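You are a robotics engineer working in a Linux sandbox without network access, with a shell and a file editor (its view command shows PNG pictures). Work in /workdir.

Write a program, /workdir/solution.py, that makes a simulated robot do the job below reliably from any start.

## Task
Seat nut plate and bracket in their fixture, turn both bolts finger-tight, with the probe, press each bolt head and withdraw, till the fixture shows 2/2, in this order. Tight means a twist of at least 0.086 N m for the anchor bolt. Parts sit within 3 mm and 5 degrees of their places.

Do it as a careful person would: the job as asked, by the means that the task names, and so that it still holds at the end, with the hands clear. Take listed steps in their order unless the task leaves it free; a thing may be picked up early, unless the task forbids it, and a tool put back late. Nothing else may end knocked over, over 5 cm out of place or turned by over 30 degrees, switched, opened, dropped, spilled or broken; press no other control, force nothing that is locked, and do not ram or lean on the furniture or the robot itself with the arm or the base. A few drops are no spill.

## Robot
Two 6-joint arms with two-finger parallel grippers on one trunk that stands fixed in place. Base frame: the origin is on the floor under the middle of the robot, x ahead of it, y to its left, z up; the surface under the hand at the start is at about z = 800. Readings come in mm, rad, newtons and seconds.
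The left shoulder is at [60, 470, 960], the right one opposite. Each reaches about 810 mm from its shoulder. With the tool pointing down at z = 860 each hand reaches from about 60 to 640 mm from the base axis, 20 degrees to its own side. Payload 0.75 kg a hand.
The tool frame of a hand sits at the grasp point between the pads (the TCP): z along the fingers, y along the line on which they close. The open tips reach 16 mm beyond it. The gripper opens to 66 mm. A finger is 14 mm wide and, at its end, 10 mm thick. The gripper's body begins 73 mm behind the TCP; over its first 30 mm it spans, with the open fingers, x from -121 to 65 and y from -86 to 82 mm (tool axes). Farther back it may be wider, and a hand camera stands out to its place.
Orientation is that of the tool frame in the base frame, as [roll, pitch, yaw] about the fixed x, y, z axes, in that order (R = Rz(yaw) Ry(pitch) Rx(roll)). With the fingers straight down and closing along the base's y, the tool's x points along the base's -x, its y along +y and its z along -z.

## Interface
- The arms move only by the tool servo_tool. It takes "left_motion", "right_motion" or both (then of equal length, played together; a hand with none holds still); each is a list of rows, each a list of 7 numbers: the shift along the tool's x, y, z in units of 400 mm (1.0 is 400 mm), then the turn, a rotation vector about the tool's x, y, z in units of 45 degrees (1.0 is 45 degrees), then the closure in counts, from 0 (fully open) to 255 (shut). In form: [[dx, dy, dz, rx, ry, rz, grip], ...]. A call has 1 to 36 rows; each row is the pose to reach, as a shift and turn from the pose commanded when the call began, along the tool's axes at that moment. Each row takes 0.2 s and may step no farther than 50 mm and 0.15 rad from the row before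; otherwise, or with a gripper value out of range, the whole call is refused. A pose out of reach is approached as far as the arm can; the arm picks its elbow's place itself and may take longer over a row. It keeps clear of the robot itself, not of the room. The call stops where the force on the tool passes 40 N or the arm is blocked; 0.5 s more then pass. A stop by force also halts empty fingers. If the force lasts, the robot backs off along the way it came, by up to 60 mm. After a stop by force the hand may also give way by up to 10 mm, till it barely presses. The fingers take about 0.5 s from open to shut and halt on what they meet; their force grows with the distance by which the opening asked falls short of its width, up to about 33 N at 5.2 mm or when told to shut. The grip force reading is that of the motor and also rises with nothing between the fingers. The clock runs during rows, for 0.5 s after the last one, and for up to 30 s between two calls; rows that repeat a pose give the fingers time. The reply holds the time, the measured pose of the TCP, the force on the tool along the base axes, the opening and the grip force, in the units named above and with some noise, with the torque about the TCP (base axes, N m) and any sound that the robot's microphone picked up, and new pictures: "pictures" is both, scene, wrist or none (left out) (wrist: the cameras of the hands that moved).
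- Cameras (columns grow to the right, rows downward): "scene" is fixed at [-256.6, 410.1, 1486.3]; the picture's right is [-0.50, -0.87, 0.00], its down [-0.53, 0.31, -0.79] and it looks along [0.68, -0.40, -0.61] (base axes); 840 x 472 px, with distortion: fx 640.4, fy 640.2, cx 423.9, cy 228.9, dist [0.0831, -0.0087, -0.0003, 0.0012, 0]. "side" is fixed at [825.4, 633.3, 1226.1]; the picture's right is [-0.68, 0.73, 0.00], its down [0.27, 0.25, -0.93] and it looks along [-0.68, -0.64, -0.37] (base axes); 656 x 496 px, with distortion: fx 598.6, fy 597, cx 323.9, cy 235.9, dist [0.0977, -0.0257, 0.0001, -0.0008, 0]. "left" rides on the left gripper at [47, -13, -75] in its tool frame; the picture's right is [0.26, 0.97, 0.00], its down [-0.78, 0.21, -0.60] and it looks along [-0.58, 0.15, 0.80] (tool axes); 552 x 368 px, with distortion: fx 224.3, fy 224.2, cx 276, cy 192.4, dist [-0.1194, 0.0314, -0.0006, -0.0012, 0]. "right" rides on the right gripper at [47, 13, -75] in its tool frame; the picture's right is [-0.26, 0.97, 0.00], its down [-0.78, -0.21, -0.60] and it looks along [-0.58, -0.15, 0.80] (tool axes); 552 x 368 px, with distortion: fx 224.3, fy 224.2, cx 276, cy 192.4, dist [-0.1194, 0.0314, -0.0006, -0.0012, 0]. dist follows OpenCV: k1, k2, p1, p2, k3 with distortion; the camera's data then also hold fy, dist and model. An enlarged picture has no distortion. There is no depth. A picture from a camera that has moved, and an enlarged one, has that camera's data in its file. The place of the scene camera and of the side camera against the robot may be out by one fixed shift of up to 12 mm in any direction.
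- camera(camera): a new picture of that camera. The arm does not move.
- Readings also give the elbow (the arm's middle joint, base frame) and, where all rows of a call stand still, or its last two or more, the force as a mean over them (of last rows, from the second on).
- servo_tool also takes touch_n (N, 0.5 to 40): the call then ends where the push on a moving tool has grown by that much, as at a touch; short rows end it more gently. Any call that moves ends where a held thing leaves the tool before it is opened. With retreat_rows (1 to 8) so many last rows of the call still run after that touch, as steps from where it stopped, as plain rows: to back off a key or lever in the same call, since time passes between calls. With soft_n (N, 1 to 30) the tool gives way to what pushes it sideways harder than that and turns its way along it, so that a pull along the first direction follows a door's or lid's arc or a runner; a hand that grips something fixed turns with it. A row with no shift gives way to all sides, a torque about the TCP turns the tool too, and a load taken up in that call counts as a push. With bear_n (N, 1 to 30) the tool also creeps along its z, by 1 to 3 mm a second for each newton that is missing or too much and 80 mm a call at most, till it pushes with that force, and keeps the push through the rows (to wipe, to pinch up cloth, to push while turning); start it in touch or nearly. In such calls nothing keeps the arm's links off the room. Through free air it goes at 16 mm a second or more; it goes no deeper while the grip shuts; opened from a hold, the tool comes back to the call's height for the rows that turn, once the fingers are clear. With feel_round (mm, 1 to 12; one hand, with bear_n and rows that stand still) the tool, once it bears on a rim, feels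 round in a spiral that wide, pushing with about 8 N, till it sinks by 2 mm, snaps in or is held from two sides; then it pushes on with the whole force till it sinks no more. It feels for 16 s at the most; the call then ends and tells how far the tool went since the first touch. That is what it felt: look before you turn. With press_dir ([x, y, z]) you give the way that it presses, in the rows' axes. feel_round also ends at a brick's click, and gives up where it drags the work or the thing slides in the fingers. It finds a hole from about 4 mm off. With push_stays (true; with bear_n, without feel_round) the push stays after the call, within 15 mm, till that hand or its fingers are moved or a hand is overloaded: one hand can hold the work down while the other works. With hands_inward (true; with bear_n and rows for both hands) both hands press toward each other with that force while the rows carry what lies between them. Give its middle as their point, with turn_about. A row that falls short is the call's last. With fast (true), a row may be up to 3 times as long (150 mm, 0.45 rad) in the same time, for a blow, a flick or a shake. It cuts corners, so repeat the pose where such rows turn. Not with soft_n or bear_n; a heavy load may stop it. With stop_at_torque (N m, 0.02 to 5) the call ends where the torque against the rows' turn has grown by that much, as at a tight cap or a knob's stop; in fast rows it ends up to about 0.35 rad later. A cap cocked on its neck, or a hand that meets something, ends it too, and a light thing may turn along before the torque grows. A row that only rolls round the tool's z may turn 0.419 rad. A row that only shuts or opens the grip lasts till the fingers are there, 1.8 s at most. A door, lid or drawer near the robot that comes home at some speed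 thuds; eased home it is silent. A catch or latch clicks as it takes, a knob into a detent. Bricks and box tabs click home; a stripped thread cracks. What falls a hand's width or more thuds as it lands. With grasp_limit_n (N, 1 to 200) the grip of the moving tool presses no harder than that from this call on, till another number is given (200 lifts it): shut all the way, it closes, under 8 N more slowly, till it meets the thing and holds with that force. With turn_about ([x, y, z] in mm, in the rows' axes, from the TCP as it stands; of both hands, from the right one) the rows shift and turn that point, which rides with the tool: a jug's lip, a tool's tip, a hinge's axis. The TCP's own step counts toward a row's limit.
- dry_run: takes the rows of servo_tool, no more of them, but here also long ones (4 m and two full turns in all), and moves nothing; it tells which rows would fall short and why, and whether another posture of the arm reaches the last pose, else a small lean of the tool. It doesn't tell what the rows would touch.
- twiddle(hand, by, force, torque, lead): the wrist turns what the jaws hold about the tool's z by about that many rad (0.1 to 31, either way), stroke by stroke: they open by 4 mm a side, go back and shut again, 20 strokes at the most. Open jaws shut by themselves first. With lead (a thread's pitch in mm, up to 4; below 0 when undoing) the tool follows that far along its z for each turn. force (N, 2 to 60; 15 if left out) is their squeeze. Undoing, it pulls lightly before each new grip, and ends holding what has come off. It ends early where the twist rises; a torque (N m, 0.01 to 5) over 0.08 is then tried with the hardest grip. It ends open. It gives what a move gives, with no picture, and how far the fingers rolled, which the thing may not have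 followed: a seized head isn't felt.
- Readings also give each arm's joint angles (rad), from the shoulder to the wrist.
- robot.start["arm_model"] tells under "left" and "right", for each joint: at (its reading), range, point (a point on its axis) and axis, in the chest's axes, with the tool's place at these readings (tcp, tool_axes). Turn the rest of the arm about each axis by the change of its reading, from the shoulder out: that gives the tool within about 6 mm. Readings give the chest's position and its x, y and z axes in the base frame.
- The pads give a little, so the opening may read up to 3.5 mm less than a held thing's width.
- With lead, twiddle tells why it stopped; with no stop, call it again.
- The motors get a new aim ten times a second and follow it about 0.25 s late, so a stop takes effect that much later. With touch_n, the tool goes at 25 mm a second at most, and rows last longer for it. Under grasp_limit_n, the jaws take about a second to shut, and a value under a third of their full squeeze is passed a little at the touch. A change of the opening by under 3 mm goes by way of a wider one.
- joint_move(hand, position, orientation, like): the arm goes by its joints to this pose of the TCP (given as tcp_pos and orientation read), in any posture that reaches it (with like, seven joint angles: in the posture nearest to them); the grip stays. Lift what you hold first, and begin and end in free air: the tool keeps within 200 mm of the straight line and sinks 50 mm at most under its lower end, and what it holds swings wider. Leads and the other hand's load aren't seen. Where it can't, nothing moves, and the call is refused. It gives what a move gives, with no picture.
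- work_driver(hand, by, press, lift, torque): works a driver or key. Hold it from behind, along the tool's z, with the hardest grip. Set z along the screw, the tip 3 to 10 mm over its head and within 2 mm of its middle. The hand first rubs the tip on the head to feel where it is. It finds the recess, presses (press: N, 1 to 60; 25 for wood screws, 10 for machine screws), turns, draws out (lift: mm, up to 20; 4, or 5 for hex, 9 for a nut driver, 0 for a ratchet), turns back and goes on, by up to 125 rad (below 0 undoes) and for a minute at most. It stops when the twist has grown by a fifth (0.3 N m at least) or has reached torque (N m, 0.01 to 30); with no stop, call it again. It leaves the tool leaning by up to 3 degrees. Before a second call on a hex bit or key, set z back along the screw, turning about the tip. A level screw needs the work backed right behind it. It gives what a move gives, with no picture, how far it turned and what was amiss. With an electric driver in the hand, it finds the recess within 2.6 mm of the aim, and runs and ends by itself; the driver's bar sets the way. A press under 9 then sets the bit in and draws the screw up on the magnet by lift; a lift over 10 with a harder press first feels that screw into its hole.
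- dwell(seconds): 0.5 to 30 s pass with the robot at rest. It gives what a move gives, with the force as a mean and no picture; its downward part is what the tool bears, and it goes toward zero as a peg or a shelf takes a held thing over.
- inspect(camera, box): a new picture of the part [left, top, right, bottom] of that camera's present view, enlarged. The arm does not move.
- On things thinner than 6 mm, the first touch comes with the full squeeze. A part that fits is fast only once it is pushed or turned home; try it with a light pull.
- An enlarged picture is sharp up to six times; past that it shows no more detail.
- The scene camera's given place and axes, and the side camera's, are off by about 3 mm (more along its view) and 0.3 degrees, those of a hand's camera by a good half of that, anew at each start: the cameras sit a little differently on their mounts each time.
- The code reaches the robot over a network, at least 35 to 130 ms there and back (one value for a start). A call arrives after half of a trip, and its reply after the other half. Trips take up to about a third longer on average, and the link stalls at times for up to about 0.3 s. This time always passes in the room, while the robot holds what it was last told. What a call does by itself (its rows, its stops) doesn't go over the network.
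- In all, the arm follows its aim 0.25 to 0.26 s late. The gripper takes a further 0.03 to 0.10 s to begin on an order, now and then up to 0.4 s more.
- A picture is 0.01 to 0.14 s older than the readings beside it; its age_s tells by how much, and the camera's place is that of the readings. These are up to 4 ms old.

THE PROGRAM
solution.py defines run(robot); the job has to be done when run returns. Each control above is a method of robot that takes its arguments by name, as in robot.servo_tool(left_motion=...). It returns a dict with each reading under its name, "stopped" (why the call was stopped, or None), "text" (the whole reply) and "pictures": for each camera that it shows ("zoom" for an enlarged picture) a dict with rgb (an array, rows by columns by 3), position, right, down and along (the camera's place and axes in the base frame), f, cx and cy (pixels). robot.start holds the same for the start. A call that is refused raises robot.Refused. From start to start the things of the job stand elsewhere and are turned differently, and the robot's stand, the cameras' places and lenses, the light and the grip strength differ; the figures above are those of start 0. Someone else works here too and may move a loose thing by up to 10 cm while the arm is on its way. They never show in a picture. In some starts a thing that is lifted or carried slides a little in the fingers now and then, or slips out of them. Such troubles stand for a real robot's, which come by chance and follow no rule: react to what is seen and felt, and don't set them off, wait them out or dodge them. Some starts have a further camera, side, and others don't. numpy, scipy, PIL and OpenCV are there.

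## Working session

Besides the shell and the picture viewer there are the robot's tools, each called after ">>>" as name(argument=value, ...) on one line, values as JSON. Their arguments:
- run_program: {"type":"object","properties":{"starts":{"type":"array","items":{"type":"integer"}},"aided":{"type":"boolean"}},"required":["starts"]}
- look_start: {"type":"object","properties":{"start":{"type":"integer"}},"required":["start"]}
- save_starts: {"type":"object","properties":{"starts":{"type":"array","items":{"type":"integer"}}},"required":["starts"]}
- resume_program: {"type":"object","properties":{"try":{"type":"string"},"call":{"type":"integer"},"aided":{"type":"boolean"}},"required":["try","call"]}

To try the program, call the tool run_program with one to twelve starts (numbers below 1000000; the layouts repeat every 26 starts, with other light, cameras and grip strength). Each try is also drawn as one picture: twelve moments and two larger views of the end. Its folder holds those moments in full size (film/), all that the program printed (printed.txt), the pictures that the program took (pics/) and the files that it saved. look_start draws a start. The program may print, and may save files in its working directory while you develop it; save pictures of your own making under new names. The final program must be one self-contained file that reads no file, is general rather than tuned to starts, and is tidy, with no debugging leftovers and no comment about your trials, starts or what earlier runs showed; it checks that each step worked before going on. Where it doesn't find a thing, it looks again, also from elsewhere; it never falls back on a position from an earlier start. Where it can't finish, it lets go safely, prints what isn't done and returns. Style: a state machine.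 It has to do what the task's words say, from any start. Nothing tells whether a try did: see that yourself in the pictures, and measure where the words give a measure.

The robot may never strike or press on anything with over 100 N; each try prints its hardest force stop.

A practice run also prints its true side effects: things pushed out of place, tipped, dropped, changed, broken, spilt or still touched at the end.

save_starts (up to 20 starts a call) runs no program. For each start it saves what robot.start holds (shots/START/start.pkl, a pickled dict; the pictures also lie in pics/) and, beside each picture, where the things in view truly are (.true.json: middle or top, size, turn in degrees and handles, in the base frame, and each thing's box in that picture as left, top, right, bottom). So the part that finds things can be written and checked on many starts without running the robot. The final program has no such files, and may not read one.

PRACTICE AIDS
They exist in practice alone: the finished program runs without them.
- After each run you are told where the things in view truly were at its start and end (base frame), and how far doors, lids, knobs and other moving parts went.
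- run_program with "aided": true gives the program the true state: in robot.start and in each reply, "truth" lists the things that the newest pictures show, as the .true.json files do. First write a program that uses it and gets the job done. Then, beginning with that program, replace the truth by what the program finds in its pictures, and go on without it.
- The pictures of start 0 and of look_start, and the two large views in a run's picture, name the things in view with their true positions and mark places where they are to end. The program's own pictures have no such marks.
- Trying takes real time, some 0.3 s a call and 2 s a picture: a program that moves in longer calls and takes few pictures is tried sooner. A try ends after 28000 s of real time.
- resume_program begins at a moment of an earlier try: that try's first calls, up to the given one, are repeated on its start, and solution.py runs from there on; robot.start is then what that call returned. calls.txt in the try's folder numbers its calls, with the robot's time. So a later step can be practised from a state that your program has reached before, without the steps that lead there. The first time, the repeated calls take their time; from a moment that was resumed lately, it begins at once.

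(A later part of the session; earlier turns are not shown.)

```bash
cd /workdir; cat src/j_planner.py
```

```text
# ---------------------------------------------------------------- choosing grasps and ways

DOWN = np.diag([-1.0, 1.0, -1.0, 1.0])
TIPS, HEAD_GRIP, TURNING_GAP = 16.2, 20.5, 23.0      # the fingers' ends on the tool; their height and gap at a bolt
LEANS = np.arange(-8, 9) * 8 * DEG

# where the pads go, how far behind the fingers' ends, the width there, a cost, the room for each finger on letting go
SPOTS = {PLATE: [((0, y, z), depth, 23.8, abs(y) / 6 + cost, 3.5)
                 for y in (0, -12, 12, -30, 30) for z, depth, cost in ((8.5, 5, 0), (9.5, 3, 1))],
         BRACKET: [((29.5, y, z), 4, 3, abs(y) / 6 + (z - 26) / 1.5, 3) for y in (0, -12, 12) for z in (26, 28, 30, 32)],
         BOLT: [((0, 0, 23.2), 5.3, 16, -1, 3.5), ((0, 0, 23.2), 3.5, 16, 0, 3.5), ((0, 0, 23.5), 2, 16, 1.2, 3.5),
                ((0, 0, 5), 4.5, 9.8, 2, 4), ((0, 0, 17), 4.5, 22, 7, 3)],
         PROBE: [((0, 0, z), 6, 34, cost, 5) for z, cost in ((140, 0), (165, 1.5), (110, 1.5))]}
END_TO_END = [((0, 0, 13.5), 5, 28.5, 9, 3)]        # serves only to draw a lying bolt away from what it lies beside


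class Grasp:
    """The tool's pose in a thing's frame, the thing's width there, and the room that each finger gets on letting go.

    A round thing is laid down with a `spin` about its z that keeps the fingers level.
    """

    def __init__(self, shape, hold, width, cost, release):
        self.hold, self.width, self.cost, self.release = hold, width, cost, release
        self.endwise, across = abs(hold[2, 1]) > 0.7, np.cross(hold[:3, 1], Z)
        x, y, _ = hold[:3, 2] if self.endwise else across * np.copysign(1, across @ hold[:3, 2])
        self.spin = turn(-Z * np.arctan2(y, x) * (shape in STANCES))


class Leg:
    """One pick and place: the thing, the arm, its grasp and opening, the goal, and whether that is a stop on the bench."""

    def __init__(self, cost=np.inf, thing=None, arm=None, grasp=None, opening=None, goal=None):
        self.cost, self.thing, self.arm, self.grasp, self.opening, self.goal = cost, thing, arm, grasp, opening, goal
        self.interim = False


def grasps_on(shape, pose):
    """The ways to grip a thing that lies so: the fingers close level, and the tool may lean about that line."""
    axis = pose[:3, 2]
    if shape in (PLATE, BRACKET):
        closings = [pose[:3, 0], -pose[:3, 0]]
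    elif abs(axis[2]) > np.cos(25 * DEG):
        closings = [pose[:3, :3] @ (np.cos(a), np.sin(a), 0) for a in np.arange(0, 360, 30) * DEG]
    else:
        across = unit(np.cross(Z, axis))
        closings = [across, -across] + [np.cross(across, Z), np.cross(Z, across)] * (shape is BOLT)
    found, back = [], inverse(pose)
    for closing, lean in itertools.product([closing for closing in closings if abs(closing[2]) < 0.9], LEANS):
        approach = turn(closing * lean)[:3, :3] @ unit(closing[2] * closing - Z)
        axes = np.cross(closing, approach), closing, approach
        for point, depth, *rest in END_TO_END if abs(closing @ axis) > 0.7 else SPOTS[shape]:
            at_head = shape is BOLT and point[2] > HEAD_GRIP
            off_flange = np.clip(7 * axes[0] @ axis, -3.5, 3.5) * at_head
            found.append(Grasp(shape, back @ frame(carry(pose, point), *axes) @ shift(off_flange, 0, depth - TIPS), *rest))
    return found


def turned_copies(shape, pose):
    """The poses in which a thing serves equally well."""
    count = {PLATE: 2, BRACKET: 1}.get(shape, 24)
    return np.array([pose @ turn(Z * 2 * np.pi * k / count) for k in range(count)])


def least_lift(room_at, wanted, lifts):
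    """The first of some lifts that gives the wanted room, or else the first that comes about as near to it as any."""
    most, best = -np.inf, None
    for lift in lifts:
        room = room_at(lift)
        if room >= wanted:
            return lift
        if room > most + 0.5:
            most, best = room, lift
    return best


class Planner:
    """Weighs grasps, places and ways by a cost: about 1 for a slight drawback, infinite for what can't be done."""
    EXTRA_LEG = 5.0
    LIFTS = 28 * (1.25 ** np.arange(12) - 1)
    CORNERS = np.array([(x, y, z) for x, y, z in ((66, 32, -72), (-122, 40, -88), (30, 86, -73), (-40, 86, -73))
                        for y in (y, -y)])

    def __init__(self, bench, arms):
        self.bench, self.arms = bench, arms

    def strain(self, arm, tools, upright=1.0):
        """How ill these poses suit an arm: by their lean, its stretch and its joints' ends. Out of reach is infinite."""
        linkage = arm.linkage
        q = linkage.solve(tools) - arm.offsets
        spare = np.minimum(linkage.spare_reach(tools), linkage.spare_reach(shift(0, 0, 25) @ tools))
        lean = np.arccos(np.clip(-tools[..., 2, 2], -1, 1))
        lowest = (tools[..., 2, :3] @ self.CORNERS.T).min(axis=-1) + tools[..., 2, 3]
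        cost = upright * (lean / 0.45) ** 2 + (np.maximum(75 - spare, 0) / 42) ** 2 + (q[..., 5] / 2.4) ** 4 + (q[..., 3] / 1.5) ** 2
        cost += (np.maximum(0.65 - q[..., 4], 0) / 0.17) ** 2 + (np.maximum(30 - spare, 0) / 6) ** 2
        unfit = (spare < 10) | (q[..., 4] < 0.3) | (linkage.spare_bend(q + arm.offsets) < 0)
        unfit |= ((q < linkage.low + 0.15) | (q > linkage.high - 0.15)).any(axis=-1)
        wrist = linkage.to_wrist(tools)
        cramped = (wrist[..., 0] < 30) | (np.hypot(wrist[..., 0], wrist[..., 1]) < 120)
        return np.where(unfit | cramped | (lowest < TABLE + 7), np.inf, cost)

    def room(self, arm, q, gap, obstacles, held=None, enough=12.0):
        return self.bench.clearance(*self.bench.arm_cloud(arm, q, gap, held), obstacles, enough)

    def tightness(self, arm, tool, gap, obstacles, grace=0.0):
        """A cost for the little room that a hand has at a pose, above it, and on its way back from it."""
        least = np.inf
        for pose in (tool, tool @ shift(0, 0, -18), tool @ shift(0, 0, -45), shift(0, 0, 25) @ tool):
            points, wanted = self.bench.arm_cloud(arm, arm.linkage.solve(pose), gap)
            if self.bench.clearance(points, wanted, obstacles, 0.1) < -grace:
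                return np.inf
            high = points[:, 2] > tool[2, 3] - 4
            least = min(least, self.bench.clearance(points[high], wanted[high], obstacles, 8))
        return ((8 - least) / 5) ** 2

    def opening(self, arm, shape, pose, grasp, obstacles):
        """How wide to open for a grasp, and what it costs."""
        tool = pose @ grasp.hold
        points, _ = self.bench.arm_cloud(arm, arm.linkage.solve(tool), grasp.width + 3.5)
        if self.bench.clearance(points, np.full(len(points), 1.0), [(shape, pose)], 0.1) < 0:
            return np.inf, None
        for room, cost in ((8, 0), (4, 1.5), (2.5, 6)):
            cost += self.tightness(arm, tool, grasp.width + 2 * room, obstacles)
            if cost < np.inf:
                return cost, grasp.width + 2 * room
        return np.inf, None

    def best_end(self, arm, grasp, goals, obstacles, extra, bound=np.inf, grace=0.0):
        """The goal, of several, at which this grasp costs least, and that cost."""
        goals = goals @ grasp.spin
        tools = goals @ grasp.hold
        costs, best = self.strain(arm, tools) + extra, (bound, None)
        for index in np.argsort(costs)[:24]:
            if costs[index] >= best[0]:
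                break
            cost = costs[index] + self.tightness(arm, tools[index], grasp.width + 2 * grasp.release, obstacles, grace)
            if cost < best[0]:
                best = cost, goals[index]
        return best if best[1] is not None else (np.inf, None)

    def direct(self, thing, pose, goals, extra=0.0, bound=40.0):
        """The cheapest single pick and place from a pose to any of the goals."""
        grasps, obstacles = grasps_on(thing.shape, pose), self.bench.obstacles([thing])
        holds, options = np.array([grasp.hold for grasp in grasps]), []
        for arm in self.arms:
            starts = self.strain(arm, pose @ holds) + [grasp.cost for grasp in grasps]
            starts += 0.1 * np.abs(arm.linkage.solve(pose @ holds) - arm.joints).max(axis=1)
            for index in np.flatnonzero(starts < bound):
                end = (self.strain(arm, goals @ (grasps[index].spin @ holds[index])) + extra).min()
                options.append((starts[index] + end, starts[index], arm, grasps[index]))
        best = Leg(bound)
        for least, start, arm, grasp in sorted(options, key=lambda option: option[0]):
            if least >= best.cost:
                break
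            cost, opening = self.opening(arm, thing.shape, pose, grasp, obstacles)
            if least + cost < best.cost:
                end, goal = self.best_end(arm, grasp, goals, obstacles, extra, best.cost - start - cost)
                if goal is not None:
                    best = Leg(start + cost + end, thing, arm, grasp, opening, goal)
        return best if best.arm else Leg()

    def end_for(self, thing, goals, extra=0.0):
        """The best of the goals for a thing as it now sits in the hand, or None."""
        grasp = Grasp(thing.shape, inverse(thing.local), thing.rider.gap, 0, 3)
        return self.best_end(thing.rider, grasp, goals, self.bench.obstacles(), extra, grace=1.5)[1]

    def free_places(self, thing, tilt):
        """Poses in which a thing can rest on the bench, clear of the others and of its edge, and how cramped each is."""
        shape, fixture = thing.shape, self.bench.fixture.pose
        obstacles = [pair for pair in self.bench.obstacles([thing]) if pair[0] not in (BENCH_TOP, FURNITURE)]
        count = 1 if tilt == 0 and shape in STANCES else 12
        stances = [resting(shape, 0, 0, 2 * np.pi * k / count, tilt) for k in range(count)]
        margin, edge = (20, 45) if shape in STANCES else (12, 15)
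        places, costs = [], []
        for x, y in itertools.product(range(-70, 111, 36), range(-260, 421, 40)):
            spot = carry(fixture, (x, y, 0))
            above = spot + np.outer((40, 100), Z)
            cramped = ((110 - self.bench.clearance(above, np.array([-50.0, 0.0]), obstacles, 110)) / 35) ** 2 + (max(x, 0) / 110) ** 2
            for stance in stances:
                pose = shift(*spot[:2], 0) @ stance
                cloud = carry(pose, shape.cloud)
                depth = carry(inverse(fixture), cloud)[:, 0]
                if FRONT + edge < depth.min() and depth.max() < BACK - margin:
                    if self.bench.clearance(cloud, np.full(len(cloud), margin), obstacles, 0.1) > 0:
                        places += [pose @ turn(Z * k * np.pi / 6) for k in range(12 // count)]
                        costs += [cramped] * (12 // count)
        return np.array(places).reshape(-1, 4, 4), np.array(costs)

    def onward_costs(self, thing, places, goals, extra):
        """For each place, a low estimate of the cost of going on from there to the goals, or to a better stance."""
        grasps, obstacles = grasps_on(thing.shape, places[0]), self.bench.obstacles([thing])
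        holds, best = np.array([grasp.hold for grasp in grasps]), np.full(len(places), np.inf)
        for arm in self.arms:
            if goals is None:
                ends = self.strain(arm, (places @ inverse(places[0]) @ self.righted(places[0]))[:, None] @ holds) + self.EXTRA_LEG
            else:
                ends = np.array([self.best_end(arm, grasp, goals, obstacles, extra, 15)[0] for grasp in grasps])
            best = np.minimum(best, (self.strain(arm, places[:, None] @ holds) + ends + [g.cost for g in grasps]).min(axis=1))
        return best

    @staticmethod
    def righted(pose):
        """A bolt that lies head down, tipped over its flange to lie head up."""
        return resting(BOLT, *carry(pose, BOLT.middle)[:2], heading_of(pose), BOLT_HEAD_UP)

    def relay(self, thing, goals, extra, tilt, bound):
        """The first leg of a way to the goals by a stop on the bench in this stance."""
        (places, cramped), best, final = self.free_places(thing, tilt), Leg(bound), tilt < 90 * DEG
        if not len(places):
            return Leg()
        onward = self.onward_costs(thing, places, goals if final else None, extra) + cramped + self.EXTRA_LEG
        for _ in range(25):
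            leg = self.direct(thing, thing.pose, places, onward, bound=best.cost - 1.5)
            if leg.arm is None:
                break
            apart = np.abs(places - leg.goal)[:, :, 2 * (thing.shape in STANCES):].sum(axis=(1, 2))
            index = int(apart.argmin())
            if final:
                cost = self.direct(thing, leg.goal, goals, extra).cost + self.EXTRA_LEG
            else:
                cost = self.direct(thing, leg.goal, self.righted(leg.goal)[None]).cost + 2 * self.EXTRA_LEG
            leg.cost, leg.interim = leg.cost - onward[index] + cramped[index] + cost, True
            best = min(best, leg, key=lambda leg: leg.cost)
            alike = (np.linalg.norm(places[:, :3, 3] - leg.goal[:3, 3], axis=1) < 45) & (places[:, :3, 2] @ leg.goal[:3, 2] > 0.8)
            onward[alike] += min(cost + cramped[index] - onward[index], 4)
            onward[apart < 1e-3] = np.inf
        return best if best.arm else Leg()

    def best_relay(self, thing, goals, extra, best):
        """A leg to a stop on the bench, in any stance that leads on, if that beats the best leg so far."""
        tilt = tilt_of(thing.pose)
        for stance in STANCES[BOLT][:3] if thing.shape is BOLT else (0,):
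            if best.cost > self.EXTRA_LEG + 3 and tilt - 90 * DEG < stance <= max(tilt + 10 * DEG, BOLT_HEAD_UP * (tilt > 20 * DEG)):
                best = min(best, self.relay(thing, goals, extra, stance, min(best.cost, 60)), key=lambda leg: leg.cost)
        return best

    def out_of_the_way(self, thing, tilt=0.0, needed=()):
        """Free places for a thing, and what each costs by how near it lies to the work and to spots that are needed."""
        places, costs = self.free_places(thing, tilt)
        apart = 240 if thing.shape is PROBE else 60 + thing.shape.radius
        others = [other.middle for other in [self.bench.fixture, *self.bench.loose] if other is not thing and other.found]
        for spot, distance, unit_length in [(spot, apart, 50) for spot in others] + [(spot, max(apart, 150), 20) for spot in needed]:
            costs = costs + (np.maximum(distance - np.linalg.norm(places[:, :2, 3] - spot[:2], axis=1), 0) / unit_length) ** 2
        return places, costs

    def aside(self, thing, *needed):
        """The leg that takes a thing farther from some spots that are needed."""
        tilt = nearest_stance(thing.pose) if thing.shape is BOLT else 0.0
        places, costs = self.out_of_the_way(thing, tilt, needed)
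        apart = np.min([np.linalg.norm(np.r_[[thing.pose], places][:, :2, 3] - spot[:2], axis=1) for spot in needed], axis=0)
        farther = apart[1:] > apart[0] + 20
        leg = self.direct(thing, thing.pose, places[farther], costs[farther]) if farther.any() else Leg()
        leg.interim = True
        return leg

    def wedged(self, thing):
        """Whether no grip would get at a thing even with the other loose things gone."""
        obstacles = self.bench.obstacles(self.bench.loose)
        return not any(self.strain(arm, thing.pose @ grasp.hold) < 30 and self.opening(arm, thing.shape, thing.pose, grasp, obstacles)[1]
                       for grasp in grasps_on(thing.shape, thing.pose) for arm in self.arms)

    def next_leg(self, thing, goals, extra):
        """The next pick and place toward the goals: straight there, by way of the bench, or clearing something away."""
        if self.wedged(thing):
            return Leg()
        best = self.direct(thing, thing.pose, goals, extra)
        others = [other for other in self.bench.loose if other is not thing and other.found]
        others.sort(key=lambda other: length(other.middle - thing.middle) - other.shape.radius)
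        for other in others if best.cost > self.EXTRA_LEG + 3 else ():
            with self.bench.without(other):
                freed = self.direct(thing, thing.pose, goals, extra, min(best.cost - self.EXTRA_LEG, 14))
            leg = self.aside(other, thing.middle) if freed.arm else Leg()
            if leg.arm:
                return leg
        best = self.best_relay(thing, goals, extra, best)
        for other in others:
            if best.arm is None:
                with self.bench.without(other):
                    freed = self.best_relay(thing, goals, extra, self.direct(thing, thing.pose, goals, extra))
                best = self.aside(other, thing.middle, freed.goal[:3, 3]) if freed.arm else best
        return best if best.arm else self.clearing(thing, goals)

    def clearing(self, thing, goals):
        """A leg that takes away any one of a thing's neighbours."""
        for other in sorted(self.bench.loose, key=lambda other: other.shape is not PROBE):
            spots = [thing.middle] + [goals[0][:3, 3]] * (other.shape is PROBE)
            if other is not thing and min(length((other.middle - spot)[:2]) for spot in spots) < 100 + other.shape.radius:
                leg = self.aside(other, *spots)
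                if leg.arm:
                    return leg
        return Leg()

    def pushing(self, thing, strokes):
        """Of some strokes, each a cost and two points, the best that has room: the arm, and two poses of its shut fingers."""
        obstacles, options = self.bench.obstacles([thing]), []
        attitudes = np.array([turn(Z * heading) @ turn(Y * lean) @ DOWN @ shift(0, 0, -TIPS - 4 * np.sin(abs(lean)))
                              for heading in np.arange(12) * 30 * DEG for lean in LEANS[4:13]])
        for arm, (cost, first, last) in itertools.product(self.arms, strokes):
            ends = shift(first) @ attitudes, shift(last) @ attitudes
            costs = cost + np.maximum(*(self.strain(arm, tools, upright=3) for tools in ends))
            options += [(cost, arm, *tools) for cost, *tools in zip(costs, *ends) if cost < np.inf]
        for _, arm, *tools in sorted(options, key=lambda option: option[0]):
            if all(self.room(arm, arm.linkage.solve(shift(0, 0, 3) @ tool), 0, obstacles, enough=1) > 0.5 for tool in tools):
                return arm, *tools
        return None, None, None

    def turning(self, bolt):
        """How to turn a standing bolt: the cost, the arm, the tool's pose about its tips, and the free ends of its roll."""
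        obstacles, tips = self.bench.obstacles([bolt]), carry(bolt.pose, (0, 0, HEAD_GRIP))
        rolls, best = np.linspace(-2.6, 2.6, 27), (np.inf, None, None, None)
        for arm, lean in itertools.product(self.arms, np.arange(0, 8, 1.5) * DEG):
            attitude = turn(unit(np.cross(Z, arm.linkage.shoulder - tips)) * lean) @ DOWN
            tool = shift(tips) @ attitude @ shift(0, 0, -TIPS)
            spare = arm.linkage.spare_reach(tool)
            cost = (max(50 - spare, 0) / 15) ** 2 + (lean / (3 * DEG)) ** 2
            if spare < 8 or cost >= best[0]:
                continue
            q = arm.linkage.solve(shift(0, 0, TABLE + BOLT_HOME - bolt.pose[2, 3]) @ tool)
            free = [self.room(arm, np.r_[q[:5], roll], TURNING_GAP, obstacles, enough=1) > -2 for roll in rolls]
            runs = [rolls[list(run)] for is_free, run in itertools.groupby(range(len(rolls)), free.__getitem__) if is_free]
            run = max(runs, key=len, default=[0])
            cost += 12 / max(run[-1] - run[0], 1e-3)
            if len(run) > 5 and cost < best[0]:
                best = cost, arm, attitude, (run[0], run[-1])
        return best

    def route(self, arm, target):
        """Joint angles along a way to a pose: straight, as low as has room, and drawn in toward the shoulder if need be."""
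        linkage, obstacles = arm.linkage, self.bench.obstacles()
        margin = 11.0 if arm.held else 24.0
        first, last = arm.joints, linkage.solve(target, spare=3)
        ends = linkage.tool(first), linkage.tool(last)

        def room(q):
            return self.room(arm, q, arm.gap, obstacles, arm.held, margin)

        def raised(index, height, pull):
            pose = linkage.tool(first + shares[index] * (last - first))
            spot = ends[0][:3, 3] + shares[index] * (ends[1][:3, 3] - ends[0][:3, 3])
            inward = unit((linkage.shoulder - spot) * [1, 1, 0]) * pull * min(1, 4 * shares[index], 4 - 4 * shares[index])
            q = linkage.eased(linkage.solve(shift(spot + inward + Z * height - pose[:3, 3]) @ pose, spare=8))
            rolled = first[5] + shares[index] * (last[5] - first[5])
            return np.r_[q[:5], np.clip(rolled + wrapped(q[5] - rolled), -2.97, 2.97)]

        at_ends = room(first), room(last)
        if at_ends[1] < -1:
            raise Setback(f'the {arm.side} arm has no room where it is to go')
        way = max(length(ends[1][:3, 3] - ends[0][:3, 3]), 130 * np.abs(last - first)[3:].max())
        shares = np.linspace(0, 1, int(way / 14) + 2)
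        wanted = np.minimum(margin, np.minimum(at_ends[0] + 0.3 * way * shares, at_ends[1] + 0.3 * way * (1 - shares))) - 1
        best = (-np.inf, None)
        for pull in (0, 70, 150):
            heights = np.zeros(len(shares))
            for index in range(1, len(shares) - 1):
                heights[index] = least_lift(lambda height: room(raised(index, height, pull)), wanted[index], self.LIFTS)
            heights = np.minimum(np.maximum.accumulate(heights), np.maximum.accumulate(heights[::-1])[::-1])
            heights = np.max([np.pad(heights, 2)[k:k + len(heights)] for k in range(5)], axis=0)
            path = [raised(index, height, pull) for index, height in enumerate(heights)]
            lack = min(room(q) - want for q, want in zip(path, wanted))
            best = max(best, (lack, path + [last]), key=lambda pair: pair[0])
            if lack > -2:
                break
        if best[0] < 3 - margin:
            raise Setback(f'the {arm.side} arm has no free way')
        return best[1]
```

```bash
cd /workdir; cat src/g_arm.py src/h_eyes.py src/i_bench.py
```

```text
# ---------------------------------------------------------------- moving a soft arm precisely

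class Setback(Exception):
    """A step did not work out; the state that it belongs to may be tried again."""


class Stopped(Setback):
    """The robot ended a motion by itself."""


class Arm:
    """An arm that is told true poses. It allows for its joints' offsets and for the slack that their friction leaves.

    `aim` is what the motors were last told. `edges` tells, for each joint, by how much its aim must lead it before
    it moves down or up.
    """
    OPEN = 66.0
    SCATTER = np.array([1.2, 2.0, 2.0, 2.0, 2.2, 2.2]) / 1000
    MOST_BIAS = np.array([15, 45, 35, 15, 20, 15]) / 1000
    DEFT = np.array([0.25, 0.02, 1, 1, 1, 0])      # how readily each joint is used for fine moves
    SUBSETS = np.array(list(itertools.product((False, True), repeat=6)))[1:]

    def __init__(self, robot, side, belief):
        self.robot, self.side, self.belief = robot, side, belief
        self.linkage = Linkage(robot.start, side)
        self.offsets, self.closure, self.held = np.zeros(6), 0.0, None
        self.q = self.fused(self.read_joints(robot.start), self.read_pose(robot.start))
        self.gap, self.force = robot.start[side + '_finger_gap'], np.zeros(3)
        self.aim, self.edges, self.heading = None, np.zeros((2, 6)), None
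        self.forget_aim()
        belief.reset(self, np.diag((np.array([1.0, 1.0, 1.0, 2.5, 2.5, 3.0]) * DEG) ** 2))

    def forget_aim(self):
        sag = self.edges.mean(axis=0) * (0, 0.8, 0.8, 0, 0, 0)
        self.aim, self.edges, self.heading = self.q, sag + np.outer((-1, 1), self.slack(self.q)), np.zeros(6)

    def start_afresh(self):
        """Tells the motors outright to stay where they are, so that their aim is known again."""
        aim = self.linkage.eased(self.q)
        pose = self.linkage.tool(aim)
        self.note(self.robot.joint_move(hand=self.side, position=pose[:3, 3].tolist(),
                                        orientation=Rotation.from_matrix(pose[:3, :3]).as_euler('xyz').tolist(),
                                        like=np.insert(aim * self.linkage.senses, 2, 0).tolist()))
        self.forget_aim()
        self.aim = aim

    def slack(self, q):
        """Half the play of each joint; that of the shoulder grows with the arm's reach."""
        reach = length(self.linkage.frames(q)[4][:2, 3] - self.linkage.shoulder[:2])
        return np.array([1.8, 2 + 0.04 * reach, 6.5, 2.6, 3.2, 2.4]) / 1000

    def read_pose(self, reply):
        axes = Rotation.from_euler('xyz', reply[self.side + '_orientation']).as_matrix()
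        return frame(reply[self.side + '_tcp_pos'], *axes.T)

    def read_joints(self, reply):
        return np.delete(reply[self.side + '_joint angles'], 2) * self.linkage.senses

    def fused(self, rough, pose, roughness=0.0008):
        """The joint angles that agree best with rough ones and with a reading of the tool's pose."""
        weights = np.repeat([1 / 0.08, 1 / 0.0008], 3)
        effect, miss = self.linkage.jacobian(rough) * weights[:, None], twist_between(self.linkage.tool(rough), pose) * weights
        return rough + np.linalg.solve(effect.T @ effect + np.eye(6) / roughness ** 2, effect.T @ miss)

    def note(self, reply):
        q = self.fused(self.read_joints(reply), self.read_pose(reply))
        travel = np.minimum(np.abs(q - self.q), 0.5)
        self.belief.loosen(self, np.diag((travel + 0.2 * travel.max()) * (np.array([1, 1.5, 2, 4, 4, 3]) / 1000) ** 2))
        self.q, self.gap, self.force = q, reply[self.side + '_finger_gap'], np.array(reply[self.side + '_force'])
        return reply

    def correct(self, change):
        self.offsets = self.offsets + change

    @property
    def joints(self):
        return self.q + self.offsets

    @property
    def pose(self):
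        return self.linkage.tool(self.joints)

    @property
    def jacobian(self):
        return self.linkage.jacobian(self.joints)

    def send(self, aims, **options):
        """Tells the motors these joint angles in turn, with more rows between those that lie too far apart."""
        steps = []
        for last, aim in zip([self.aim, *aims], aims):
            twist = twist_between(self.linkage.tool(last), self.linkage.tool(aim))
            most = 0.4 if (aim[:5] == last[:5]).all() else 0.135
            steps += list(np.linspace(last, aim, int(max(length(twist[:3]) / 46, length(twist[3:]) / most)) + 2)[1:])
        for first in range(0, len(steps), 36):
            back, piece = inverse(self.linkage.tool(self.aim)), steps[first:first + 36]
            rows = [np.r_[twist_between(np.eye(4), back @ self.linkage.tool(aim)) / np.repeat([400, np.pi / 4], 3),
                          self.closure].tolist() for aim in piece]
            reply = self.note(self.robot.servo_tool(**{self.side + '_motion': rows}, **options))
            self.aim = piece[-1]
            if reply['stopped']:
                self.forget_aim()
                raise Stopped(f'the {self.side} arm {reply["stopped"]}')
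            if 'out of reach' in reply['text']:
                self.forget_aim()
                raise Setback(f'the {self.side} arm fell short')

    def play(self, path, touching=False):
        """Runs through true joint angles, a row each, aiming past them by the slack.

        What a joint then still lacks is put down to its friction and load, unless the hand may be touching something.
        """
        for first in range(0, len(path), 24):
            piece = np.array(path[first:first + 24]) - self.offsets
            lead, slack, run, aims = self.aim - self.q, self.slack(self.q), np.zeros(6), []
            for q, step in zip(piece, np.diff(piece, axis=0, prepend=[self.q])):
                edges = self.edges + np.outer((-1, 1), self.slack(q) - slack)
                lead = lead + np.minimum(np.abs(step) / 0.0008, 1) * (np.where(step > 0, edges[1], edges[0]) - lead)
                run = np.where(run * step < 0, 0, run) + step
                aims.append(q + lead)
            self.send(aims + aims[-1:])
            self.edges, moved = edges, np.abs(run) > 0.0008
            self.heading = np.where(moved, np.sign(run), self.heading)
            if not touching:
                self.learn_edges((piece[-1] - self.q) * moved, run)

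    def learn_edges(self, lack, run):
        """Shifts the edge that each joint ran toward; after a long run the other edge follows it."""
        ahead, joints = (run > 0).astype(int), np.arange(6)
        edge = self.edges[ahead, joints] + np.clip(lack, -0.02, 0.02) * np.interp(np.abs(lack), (0.003, 0.012), (0.35, 0.8))
        usual, share = 2 * self.slack(self.q), np.minimum(np.abs(run) / 0.04, 1)
        sign = 2 * ahead - 1
        width = np.clip(sign * (edge - self.edges[1 - ahead, joints]), 0.6 * usual, 1.4 * usual)
        self.edges[ahead, joints], self.edges[1 - ahead, joints] = edge, edge - sign * (width + share * (usual - width))
        bias = self.edges.mean(axis=0)
        self.edges += np.clip(bias, -self.MOST_BIAS, self.MOST_BIAS) - bias

    def paced(self, corners, pace):
        """Joint angles along straight runs between corners, at up to `pace` mm a row, easing in and out."""
        dense = np.vstack([np.linspace(a, b, 12, endpoint=False) for a, b in zip(corners, corners[1:])] + [corners[-1]])
        poses = [self.linkage.tool(q) for q in dense]
        twists = np.array([twist_between(a, b) for a, b in zip(poses, poses[1:])])
        cost = np.maximum(np.linalg.norm(twists[:, :3], axis=1), 330 * np.linalg.norm(twists[:, 3:], axis=1))
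        way = np.r_[0, np.cumsum(cost + 1e-6)]
        steps = np.ones(int(way[-1] / pace) + 2)
        steps[[0, -1]] = 0.5
        marks = np.cumsum(steps) / steps.sum() * way[-1]
        return np.column_stack([np.interp(marks, way, column) for column in dense.T])

    def follow(self, corners, pace, touching=False):
        self.play(self.paced([self.joints, *corners], pace), touching)
        if not touching and length(self.miss(self.linkage.tool(corners[-1]), (0, 0, 0))[:3]) > 20:
            raise Setback(f'the {self.side} arm is held up')

    def glide(self, target, pace=12.0, touching=False):
        """Goes the straight way to a pose."""
        start = self.pose
        twist = twist_between(start, target)
        shares = np.linspace(0, 1, int(length(twist[:3]) / 15) + 2)[1:]
        corners = np.array([self.linkage.eased(self.linkage.solve(nudged(start, share * twist))) for share in shares])
        corners[:, 5] = np.unwrap(np.r_[self.joints[5], corners[:, 5]])[1:]
        self.follow(corners, pace, touching)

    def miss(self, target, point):
        """The twist from the hand to its target, about a point of the hand."""
        pose = self.pose
        return np.r_[carry(target, point) - carry(pose, point), twist_between(pose, target)[3:]]

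    def settle(self, target, point=(0, 0, 10), across=0.6, upward=1.0, degrees=1.0):
        """Closes in on a pose, each time moving just those joints whose scatter is worth it; what is left is nudged."""
        weights, edges = 1 / np.r_[across, across, upward, np.broadcast_to(degrees, 3) * DEG], self.edges.copy()
        for _ in range(5):
            miss = self.miss(target, point) * weights
            if np.abs(miss).max() < 1:
                return
            if (self.jacobian @ (self.edges - edges).mean(axis=0))[2] < -5 and miss[2] * upward < -2:
                self.edges = edges
                raise Setback(f'the {self.side} hand rests on something')
            effect = lever(self.pose[:3, :3] @ point) @ self.jacobian * weights[:, None]
            slack, best = self.slack(self.q), (np.inf, None)
            for subset in self.SUBSETS:
                part, step = effect[:, subset], np.zeros(6)
                step[subset] = np.linalg.solve(part.T @ part + 300 * np.eye(subset.sum()), part.T @ miss)
                scatter = np.hypot(self.SCATTER, 0.25 * slack * (step * self.heading < 0)) * subset
                cost = ((miss - effect @ step) ** 2).sum() + 0.5 * ((effect * scatter) ** 2).sum()
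                best = min(best, (cost, step), key=lambda pair: pair[0])
            self.play([self.joints + best[1] * min(1, 0.03 / max(np.abs(best[1]).max(), 1e-9))])
        for _ in range(4):
            if np.abs(self.miss(target, point) * weights)[:3].max() > 1.3:
                self.nudge(target, point)

    def nudge(self, target, point, touching=False):
        """Brings a point of the hand a little way to its target, sparing the shoulder, which has the most play."""
        effect, miss = (lever(self.pose[:3, :3] @ point) @ self.jacobian)[:3] * self.DEFT, self.miss(target, point)[:3]
        step = np.linalg.solve(effect @ effect.T + 100 * np.eye(3), miss) @ effect * self.DEFT
        self.play(np.linspace(self.joints, self.joints + step, int(length(miss) / 1.5) + 2)[1:], touching)

    def circle(self, point, radius):
        """Swings a point of the hand round its aim, with a little roll; from the wrist, so that the push stays the same."""
        ease = np.array([0.25, 0.02, 0.05, 1, 1, 0])
        effect = (lever(self.pose[:3, :3] @ point) @ self.jacobian)[:3] * ease
        angles = np.linspace(0, 3 * np.pi, 26)
        radii = radius * np.clip(np.minimum(angles, angles[::-1]) / 1.8, 0, 1)
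        ways = np.column_stack([radii * np.cos(angles), radii * np.sin(angles), 0 * angles])
        steps = np.linalg.solve(effect @ effect.T + np.diag([0, 0, 30]), ways.T).T @ effect * ease
        steps[:, 5] = radii / 200 * np.sin(2.5 * angles)
        self.send(list(self.aim + steps[1:]) + [self.aim])

    def roll(self, angle, step=0.39, **options):
        """Turns the last joint alone to this true angle."""
        aim = np.r_[self.aim[:5], angle - self.offsets[5]]
        self.send(list(np.linspace(self.aim, aim, int(abs(aim[5] - self.aim[5]) / step) + 2)[1:]) + [aim] * 2, **options)

    def wait(self, seconds):
        self.note(self.robot.dwell(seconds=seconds))

    def set_gap(self, gap, force=200):
        self.closure = float(np.clip(255 * (1 - gap / self.OPEN), 0, 255))
        self.send([self.aim] * 2, grasp_limit_n=force)


# ---------------------------------------------------------------- cameras, and following things with them

class Camera(Body):
    """A camera, fixed or on a hand. Its pictures are taken enlarged around points of interest."""

    def __init__(self, robot, name, belief, arm=None):
        super().__init__(name)
        self.robot, self.belief, self.rider = robot, belief, arm
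        picture = robot.start['pictures'][name]
        self.size = np.array(picture['rgb'].shape[1::-1])
        self.matrix = np.array([[picture['f'], 0, picture['cx']], [0, picture.get('fy', picture['f']), picture['cy']], [0, 0, 1]])
        self.distortion = np.array(picture.get('dist', np.zeros(5)), float)
        self.local = View.given_camera(picture)
        if arm is not None:
            self.local = inverse(arm.read_pose(robot.start)) @ self.local
        self.given_mount, self.calibrated = self.local, False
        belief.reset(self, spread(9, 0.4) if arm is None else spread(1.8, 0.25))

    def frame_for(self, points, border):
        """The box of the camera's own picture that holds these points, or None if they are out of its sight."""
        local = carry(inverse(self.pose), points)
        flat = np.clip(local[:, :2] / np.maximum(local[:, 2:], 1e-3), -1.6, 1.6)
        pixels = cv2.projectPoints(np.c_[flat, np.ones(len(flat))], np.zeros(3), np.zeros(3), self.matrix, self.distortion)[0][:, 0]
        pad = border * self.matrix[0, 0] / max(local[:, 2].mean(), 50)
        low, high = np.maximum(pixels.min(axis=0) - pad, 0), np.minimum(pixels.max(axis=0) + pad, self.size)
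        if (high - low < 4).any():
            return None
        half = max((high - low) / self.size, key=abs).clip(1 / 6, 1) * self.size / 2
        middle = np.clip((low + high) / 2, half, self.size - half)
        return [int(round(value)) for value in (*(middle - half), *(middle + half))]

    def shoot(self, points=None, border=10):
        box_ = [0, 0, *self.size.tolist()] if points is None else self.frame_for(np.atleast_2d(points), border)
        if box_ is None:
            return None
        picture = self.robot.inspect(camera=self.name, box=box_)['pictures']['zoom']
        if self.rider is not None:
            self.rider.q = self.rider.fused(self.rider.q, View.given_camera(picture) @ inverse(self.given_mount), 0.002)
        view = View(picture, self.pose)
        view.source = self
        return view

    def calibrate(self):
        """Finds where the camera sits on its hand from where it sees the fingers, unless that is known already."""
        if self.calibrated:
            return
        tool, fingers = self.rider.pose, finger_shape(self.rider.gap)
        view = self.shoot(carry(tool, fingers.corners[fingers.corners[:, 2] > 0]), 14)
        view.camera = self.local
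        links = [(self, -lever(-self.local[:3, 3]))]
        doubt = self.belief.doubt(links) + spread(0.3, 0.1)
        rough = view.search(fingers, [np.eye(4)], 6)
        fit = view.refine(fingers, rough[0].pose, np.eye(4), doubt, 3) if rough else Fit(None)
        self.calibrated = fit.support > 0.6
        say('   CALIB', self.name, fit.support)
        if self.calibrated:
            self.belief.learn(links, doubt, twist_between(np.eye(4), fit.pose), fit.information)


# ---------------------------------------------------------------- the bench: its things, and the room between them

FRONT, BACK, RIGHT_END, LEFT_END = -117.5, 152.0, -450.0, 490.0     # the free strip of the bench, about the fixture
BENCH_TOP = Shape([box((FRONT, 600), (-570, 1200), (-40, 0))], 200)
FURNITURE = Shape([box((BACK + 2, 600), (-290, 290), (0, 12)), box((172, 600), (-570, 1200), (0, 64)),
                   box((220, 280), (-280, -205), (0, 130)), box((220, 280), (205, 280), (0, 130)),
                   box((200, 600), (560, 1200), (0, 420))], 200)
ROBOT_BEAM = Shape([box((-200, 195), (-640, 640), (600, 845))], 200)
UNSEEN = {shape: Shape([box((215, 1000), (-1000, 1000), (600, TABLE + shape.high[2] + 10))], 400)
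          for shape in (PLATE, BRACKET, BOLT, PROBE)}               # the room that a thing of unknown place may take up


def lattice(x, y, z, step):
    """Points on the faces of a box."""
    points = np.array(list(itertools.product(*(np.linspace(a, b, int(abs(b - a) / step) + 2) for a, b in (x, y, z)))))
    return points[((points == points.min(axis=0)) | (points == points.max(axis=0))).any(axis=1)]


def hand_cloud():
    """Rows of point, wanted clearance, and the side to which the point moves as the fingers open."""
    rows = []
    for z, half, thick in ((16.2, 7.5, 9.7), (12, 7.5, 9.7), (8, 7.5, 9.7), (3, 7.5, 9.7), (-3, 7.5, 9.7), (-8, 7.5, 9.7),
                           (-13, 8.5, 23.5), (-20, 18.5, 23.5), (-28, 18.5, 23.5), (-35, 18.5, 23.5), (-42, 27, 25.5),
                           (-56, 27, 25.5), (-70, 27, 25.5)):
        outline = np.unique(lattice((-half, half), (0 if z > -10 else 3, thick), (z, z), 4 if z > -15 else 8), axis=0)
        rows += [(x, side * y, z, np.interp(z, (-60, -30, 0), (4, 1.6, 1.6)), side) for x, y, _ in outline for side in (1, -1)]
    for x, y, z in (((-40, 30), (-86, 86), (-110, -73)), ((25, 66), (-32, 32), (-110, -72)),
                    ((-122, -35), (-40, 40), (-165, -88)), ((-45, 35), (-45, 45), (-200, -110))):
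        rows += [(*point, 7, 0) for point in lattice(x, y, z, 19)]
    return np.array(rows)


HAND = hand_cloud()


class Bench:
    """Knows where the things are, keeps that up from pictures, and tells how much room a motion has."""

    def __init__(self, belief):
        self.belief = belief
        self.fixture, self.holder, self.block = Body('fixture', FIXTURE), Body('holder', HOLDER), Body('block', BLOCK)
        self.plate, self.bracket, self.probe = Body('nut plate', PLATE), Body('bracket', BRACKET), Body('probe', PROBE)
        self.bolts = [Body('first bolt', BOLT), Body('second bolt', BOLT)]
        self.loose = [self.probe, self.bracket, self.plate, *self.bolts]
        self.things = [self.fixture, self.holder, self.block, *self.loose]

    def set_down(self, thing, pose, mm, degrees):
        if thing.rider is not None:
            thing.rider.held = None
        thing.local, thing.rider, thing.examined = pose, None, False
        self.belief.reset(thing, spread(mm, degrees), () if thing is self.fixture else self.fixture.links(pose[:3, 3]))

    def settle_at(self, thing, pose):
        """Takes a well seen pose; if it is near one of rest on the bench, that is what it is."""
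        shape = thing.shape
        tilt = min(STANCES.get(shape, (0,)), key=lambda tilt: abs(tilt - tilt_of(pose)))
        rest = unspun(shape, resting(shape, *carry(pose, shape.middle)[:2], heading_of(pose), tilt), pose)
        misses = carry(rest, shape.corners) - carry(pose, shape.corners)
        if np.linalg.norm(misses * (1, 1, 0.65), axis=1).max() < 3 + shape.radius / 40 and abs(tilt - tilt_of(pose)) < 10 * DEG:
            self.set_down(thing, rest, (1.5, 1.5, 0.4), (0.3, 0.3, 2) if tilt % np.pi == 0 else 2)
        else:
            self.set_down(thing, pose, 1.0, 60 / shape.radius)
        thing.examined = True

    def level(self, thing, height):
        """Takes a thing to stand upright on the fixture at this height."""
        heading = np.arctan2(thing.pose[1, 0], thing.pose[0, 0])
        self.set_down(thing, resting(thing.shape, *thing.middle[:2], heading, 0, TABLE + height), (0.8, 0.8, 0.5), (0.2, 0.2, 40 / thing.shape.radius))
        thing.examined = True

    def fix(self, thing, height):
        self.level(thing, height)
        self.loose.remove(thing)

    def holds(self, point):
        x, y, z = carry(inverse(self.fixture.pose), point)
        return FRONT - 3 < x < BACK + 22 and RIGHT_END < y < LEFT_END and -10 < z < 160

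    def admits(self, thing, pose, depth):
        """Whether a thing at this pose would sink into nothing by more than that depth; a shank may be in a hole."""
        for shape, place in self.obstacles([thing]):
            in_hole = thing.shape is BOLT and shape in (PLATE, BRACKET, BLOCK)
            cloud = carry(pose, thing.shape.cloud[thing.shape.cloud[:, 2] >= (SHANK if in_hole else -1)])
            if shape not in (HOLDER, *UNSEEN.values()) and self.clearance(cloud, np.full(len(cloud), -depth), [(shape, place)]) < 0:
                return False
        return True

    @staticmethod
    @contextlib.contextmanager
    def without(thing):
        """For planning: as if a thing were not there."""
        before, thing.local, thing.examined = (thing.local, thing.examined), None, True
        try:
            yield
        finally:
            thing.local, thing.examined = before

    def let_fall(self, thing):
        """Takes a thing that has left a hand to lie straight below, on whatever is there."""
        self.set_down(thing, thing.pose, 5, 5)
        while thing.middle[2] > TABLE and self.admits(thing, shift(0, 0, -3) @ thing.pose, 1):
            thing.local = shift(0, 0, -3) @ thing.pose

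    def lose(self, thing):
        self.set_down(thing, thing.pose, 1, 1)
        thing.last_seen, thing.local = thing.middle, None

    def take_up(self, thing, arm, local):
        thing.local, thing.rider, arm.held = local, arm, thing
        self.belief.reset(thing, spread((1.0, 0.8, 1.0), (1, 1, 5)) if thing.shape is BOLT else spread((1.5, 0.8, 1.5), (3, 4, 3)))

    def note_swing(self, thing, view):
        """Takes it in if a picture shows that a held thing has swung about the line between the pads."""
        shape, believed, pads = thing.shape, thing.pose, thing.rider.pose @ shift(0, 0, 13)
        widest, spins = (56 * DEG, np.arange(4) * 15 * DEG) if shape is BOLT else (21 * DEG, (0,))
        poses = [pads @ turn(Y * swing) @ inverse(pads) @ believed @ turn(Z * spin)
                 for swing in np.linspace(-widest, widest, 15) for spin in spins]
        fits = [view.refine(shape, fit.pose, fit.pose, spread((1.5, 0.7, 1.5), (2, 4, 4), pads), 1.5)
                for fit in view.search(shape, poses, 5)[:4]]
        best = max(fits, key=lambda fit: fit.evidence, default=Fit(believed))
        unswung = view.locate(shape, believed, spread(1.0, (1, 1, 10 if shape is BOLT else 1), believed))
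        say('   SWING', thing.name, '%.2f -> %.2f x%.2f' % (unswung.support, best.support, best.evidence / max(unswung.evidence, 1e-3)), tw(twist_between(believed, best.pose)))
        if best.support > 0.54 and best.evidence > (1.6 if shape is BOLT else 1.25) * unswung.evidence:
            say('   SWUNG')
            self.take_up(thing, thing.rider, inverse(thing.rider.pose) @ best.pose)

    def blockers(self, view, seen=None):
        """What may stand between a camera and a thing."""
        found = [(thing.shape, thing.pose, 0.6) for thing in self.things if thing.found and thing is not seen]
        arm = view.source.rider
        return found + ([] if arm is None else [(finger_shape(arm.gap, whole=True), arm.pose, 0.8)])

    def track(self, thing, view, least=0.45):
        """Fits a thing near where it is expected; a good fit goes into the belief."""
        if view is None:
            return False
        view.camera, view.blockers = view.source.pose, self.blockers(view, thing)
        expected = thing.pose
        origin = expected[:3, 3]
        links = thing.links(origin) + [(part, -link) for part, link in view.source.links(origin)]
        doubt = self.belief.doubt(links) + view.vagueness(thing.shape, expected)
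        if thing.shape is BOLT:     # the top of its head shows well, its flange and so its tilt don't
            about_top = lever(-BOLT_TOP * expected[:3, 2])
            doubt += about_top @ spread(0, (5, 5, 0), expected) @ about_top.T
        fit = view.locate(thing.shape, expected, doubt)
        if fit.support < least or fit.seen < 0.1:
            return False
        self.belief.learn(links, doubt, twist_between(expected, fit.pose), fit.information)
        view.camera = view.source.pose
        return True

    def obstacles(self, without=()):
        fixed = [(ROBOT_BEAM, np.eye(4))] + [(shape, self.fixture.pose) for shape in (BENCH_TOP, FURNITURE) if self.fixture.found]
        fixed += [(UNSEEN[thing.shape], np.eye(4)) for thing in self.loose if thing.rider is None and not thing.examined]
        return fixed + [(thing.shape, thing.pose) for thing in self.things
                        if thing.found and thing.rider is None and thing not in without]

    @staticmethod
    def clearance(points, wanted, obstacles, enough=12.0):
        """By how much the points clear the obstacles beyond what each of them wants, counted up to `enough`."""
        least = enough
        for shape, pose in obstacles:
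            local = carry(inverse(pose), points)
            near = np.maximum(shape.low - local, local - shape.high).max(axis=1) < wanted + least
            for solid in shape.solids if near.any() else ():
                close = np.flatnonzero(near)
                close = close[np.maximum(solid.low - local[close], local[close] - solid.high).max(axis=1) < wanted[close] + least]
                if len(close):
                    least = min(least, (solid.distance(local[close]) - wanted[close]).min())
        return least

    @staticmethod
    def arm_cloud(arm, q, gap, held=None):
        """Points of an arm, its hand and what that holds, with the clearance that each wants."""
        frames = arm.linkage.frames(q)
        elbow, wrist = frames[2][:3, 3], frames[4][:3, 3]
        links = np.vstack([np.linspace((arm.linkage.shoulder + elbow) / 2, elbow, 6), np.linspace(elbow, wrist, 12)])
        points = [carry(frames[-1], HAND[:, :3] + np.outer(HAND[:, 4], Y * gap / 2)), links]
        wanted = [HAND[:, 3], np.full(len(links), 45.0)]
        if held is not None:
            points.append(carry(frames[-1] @ held.local, held.shape.cloud))
            wanted.append(np.full(len(held.shape.cloud), 1.0))
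        return np.vstack(points), np.concatenate(wanted)
```

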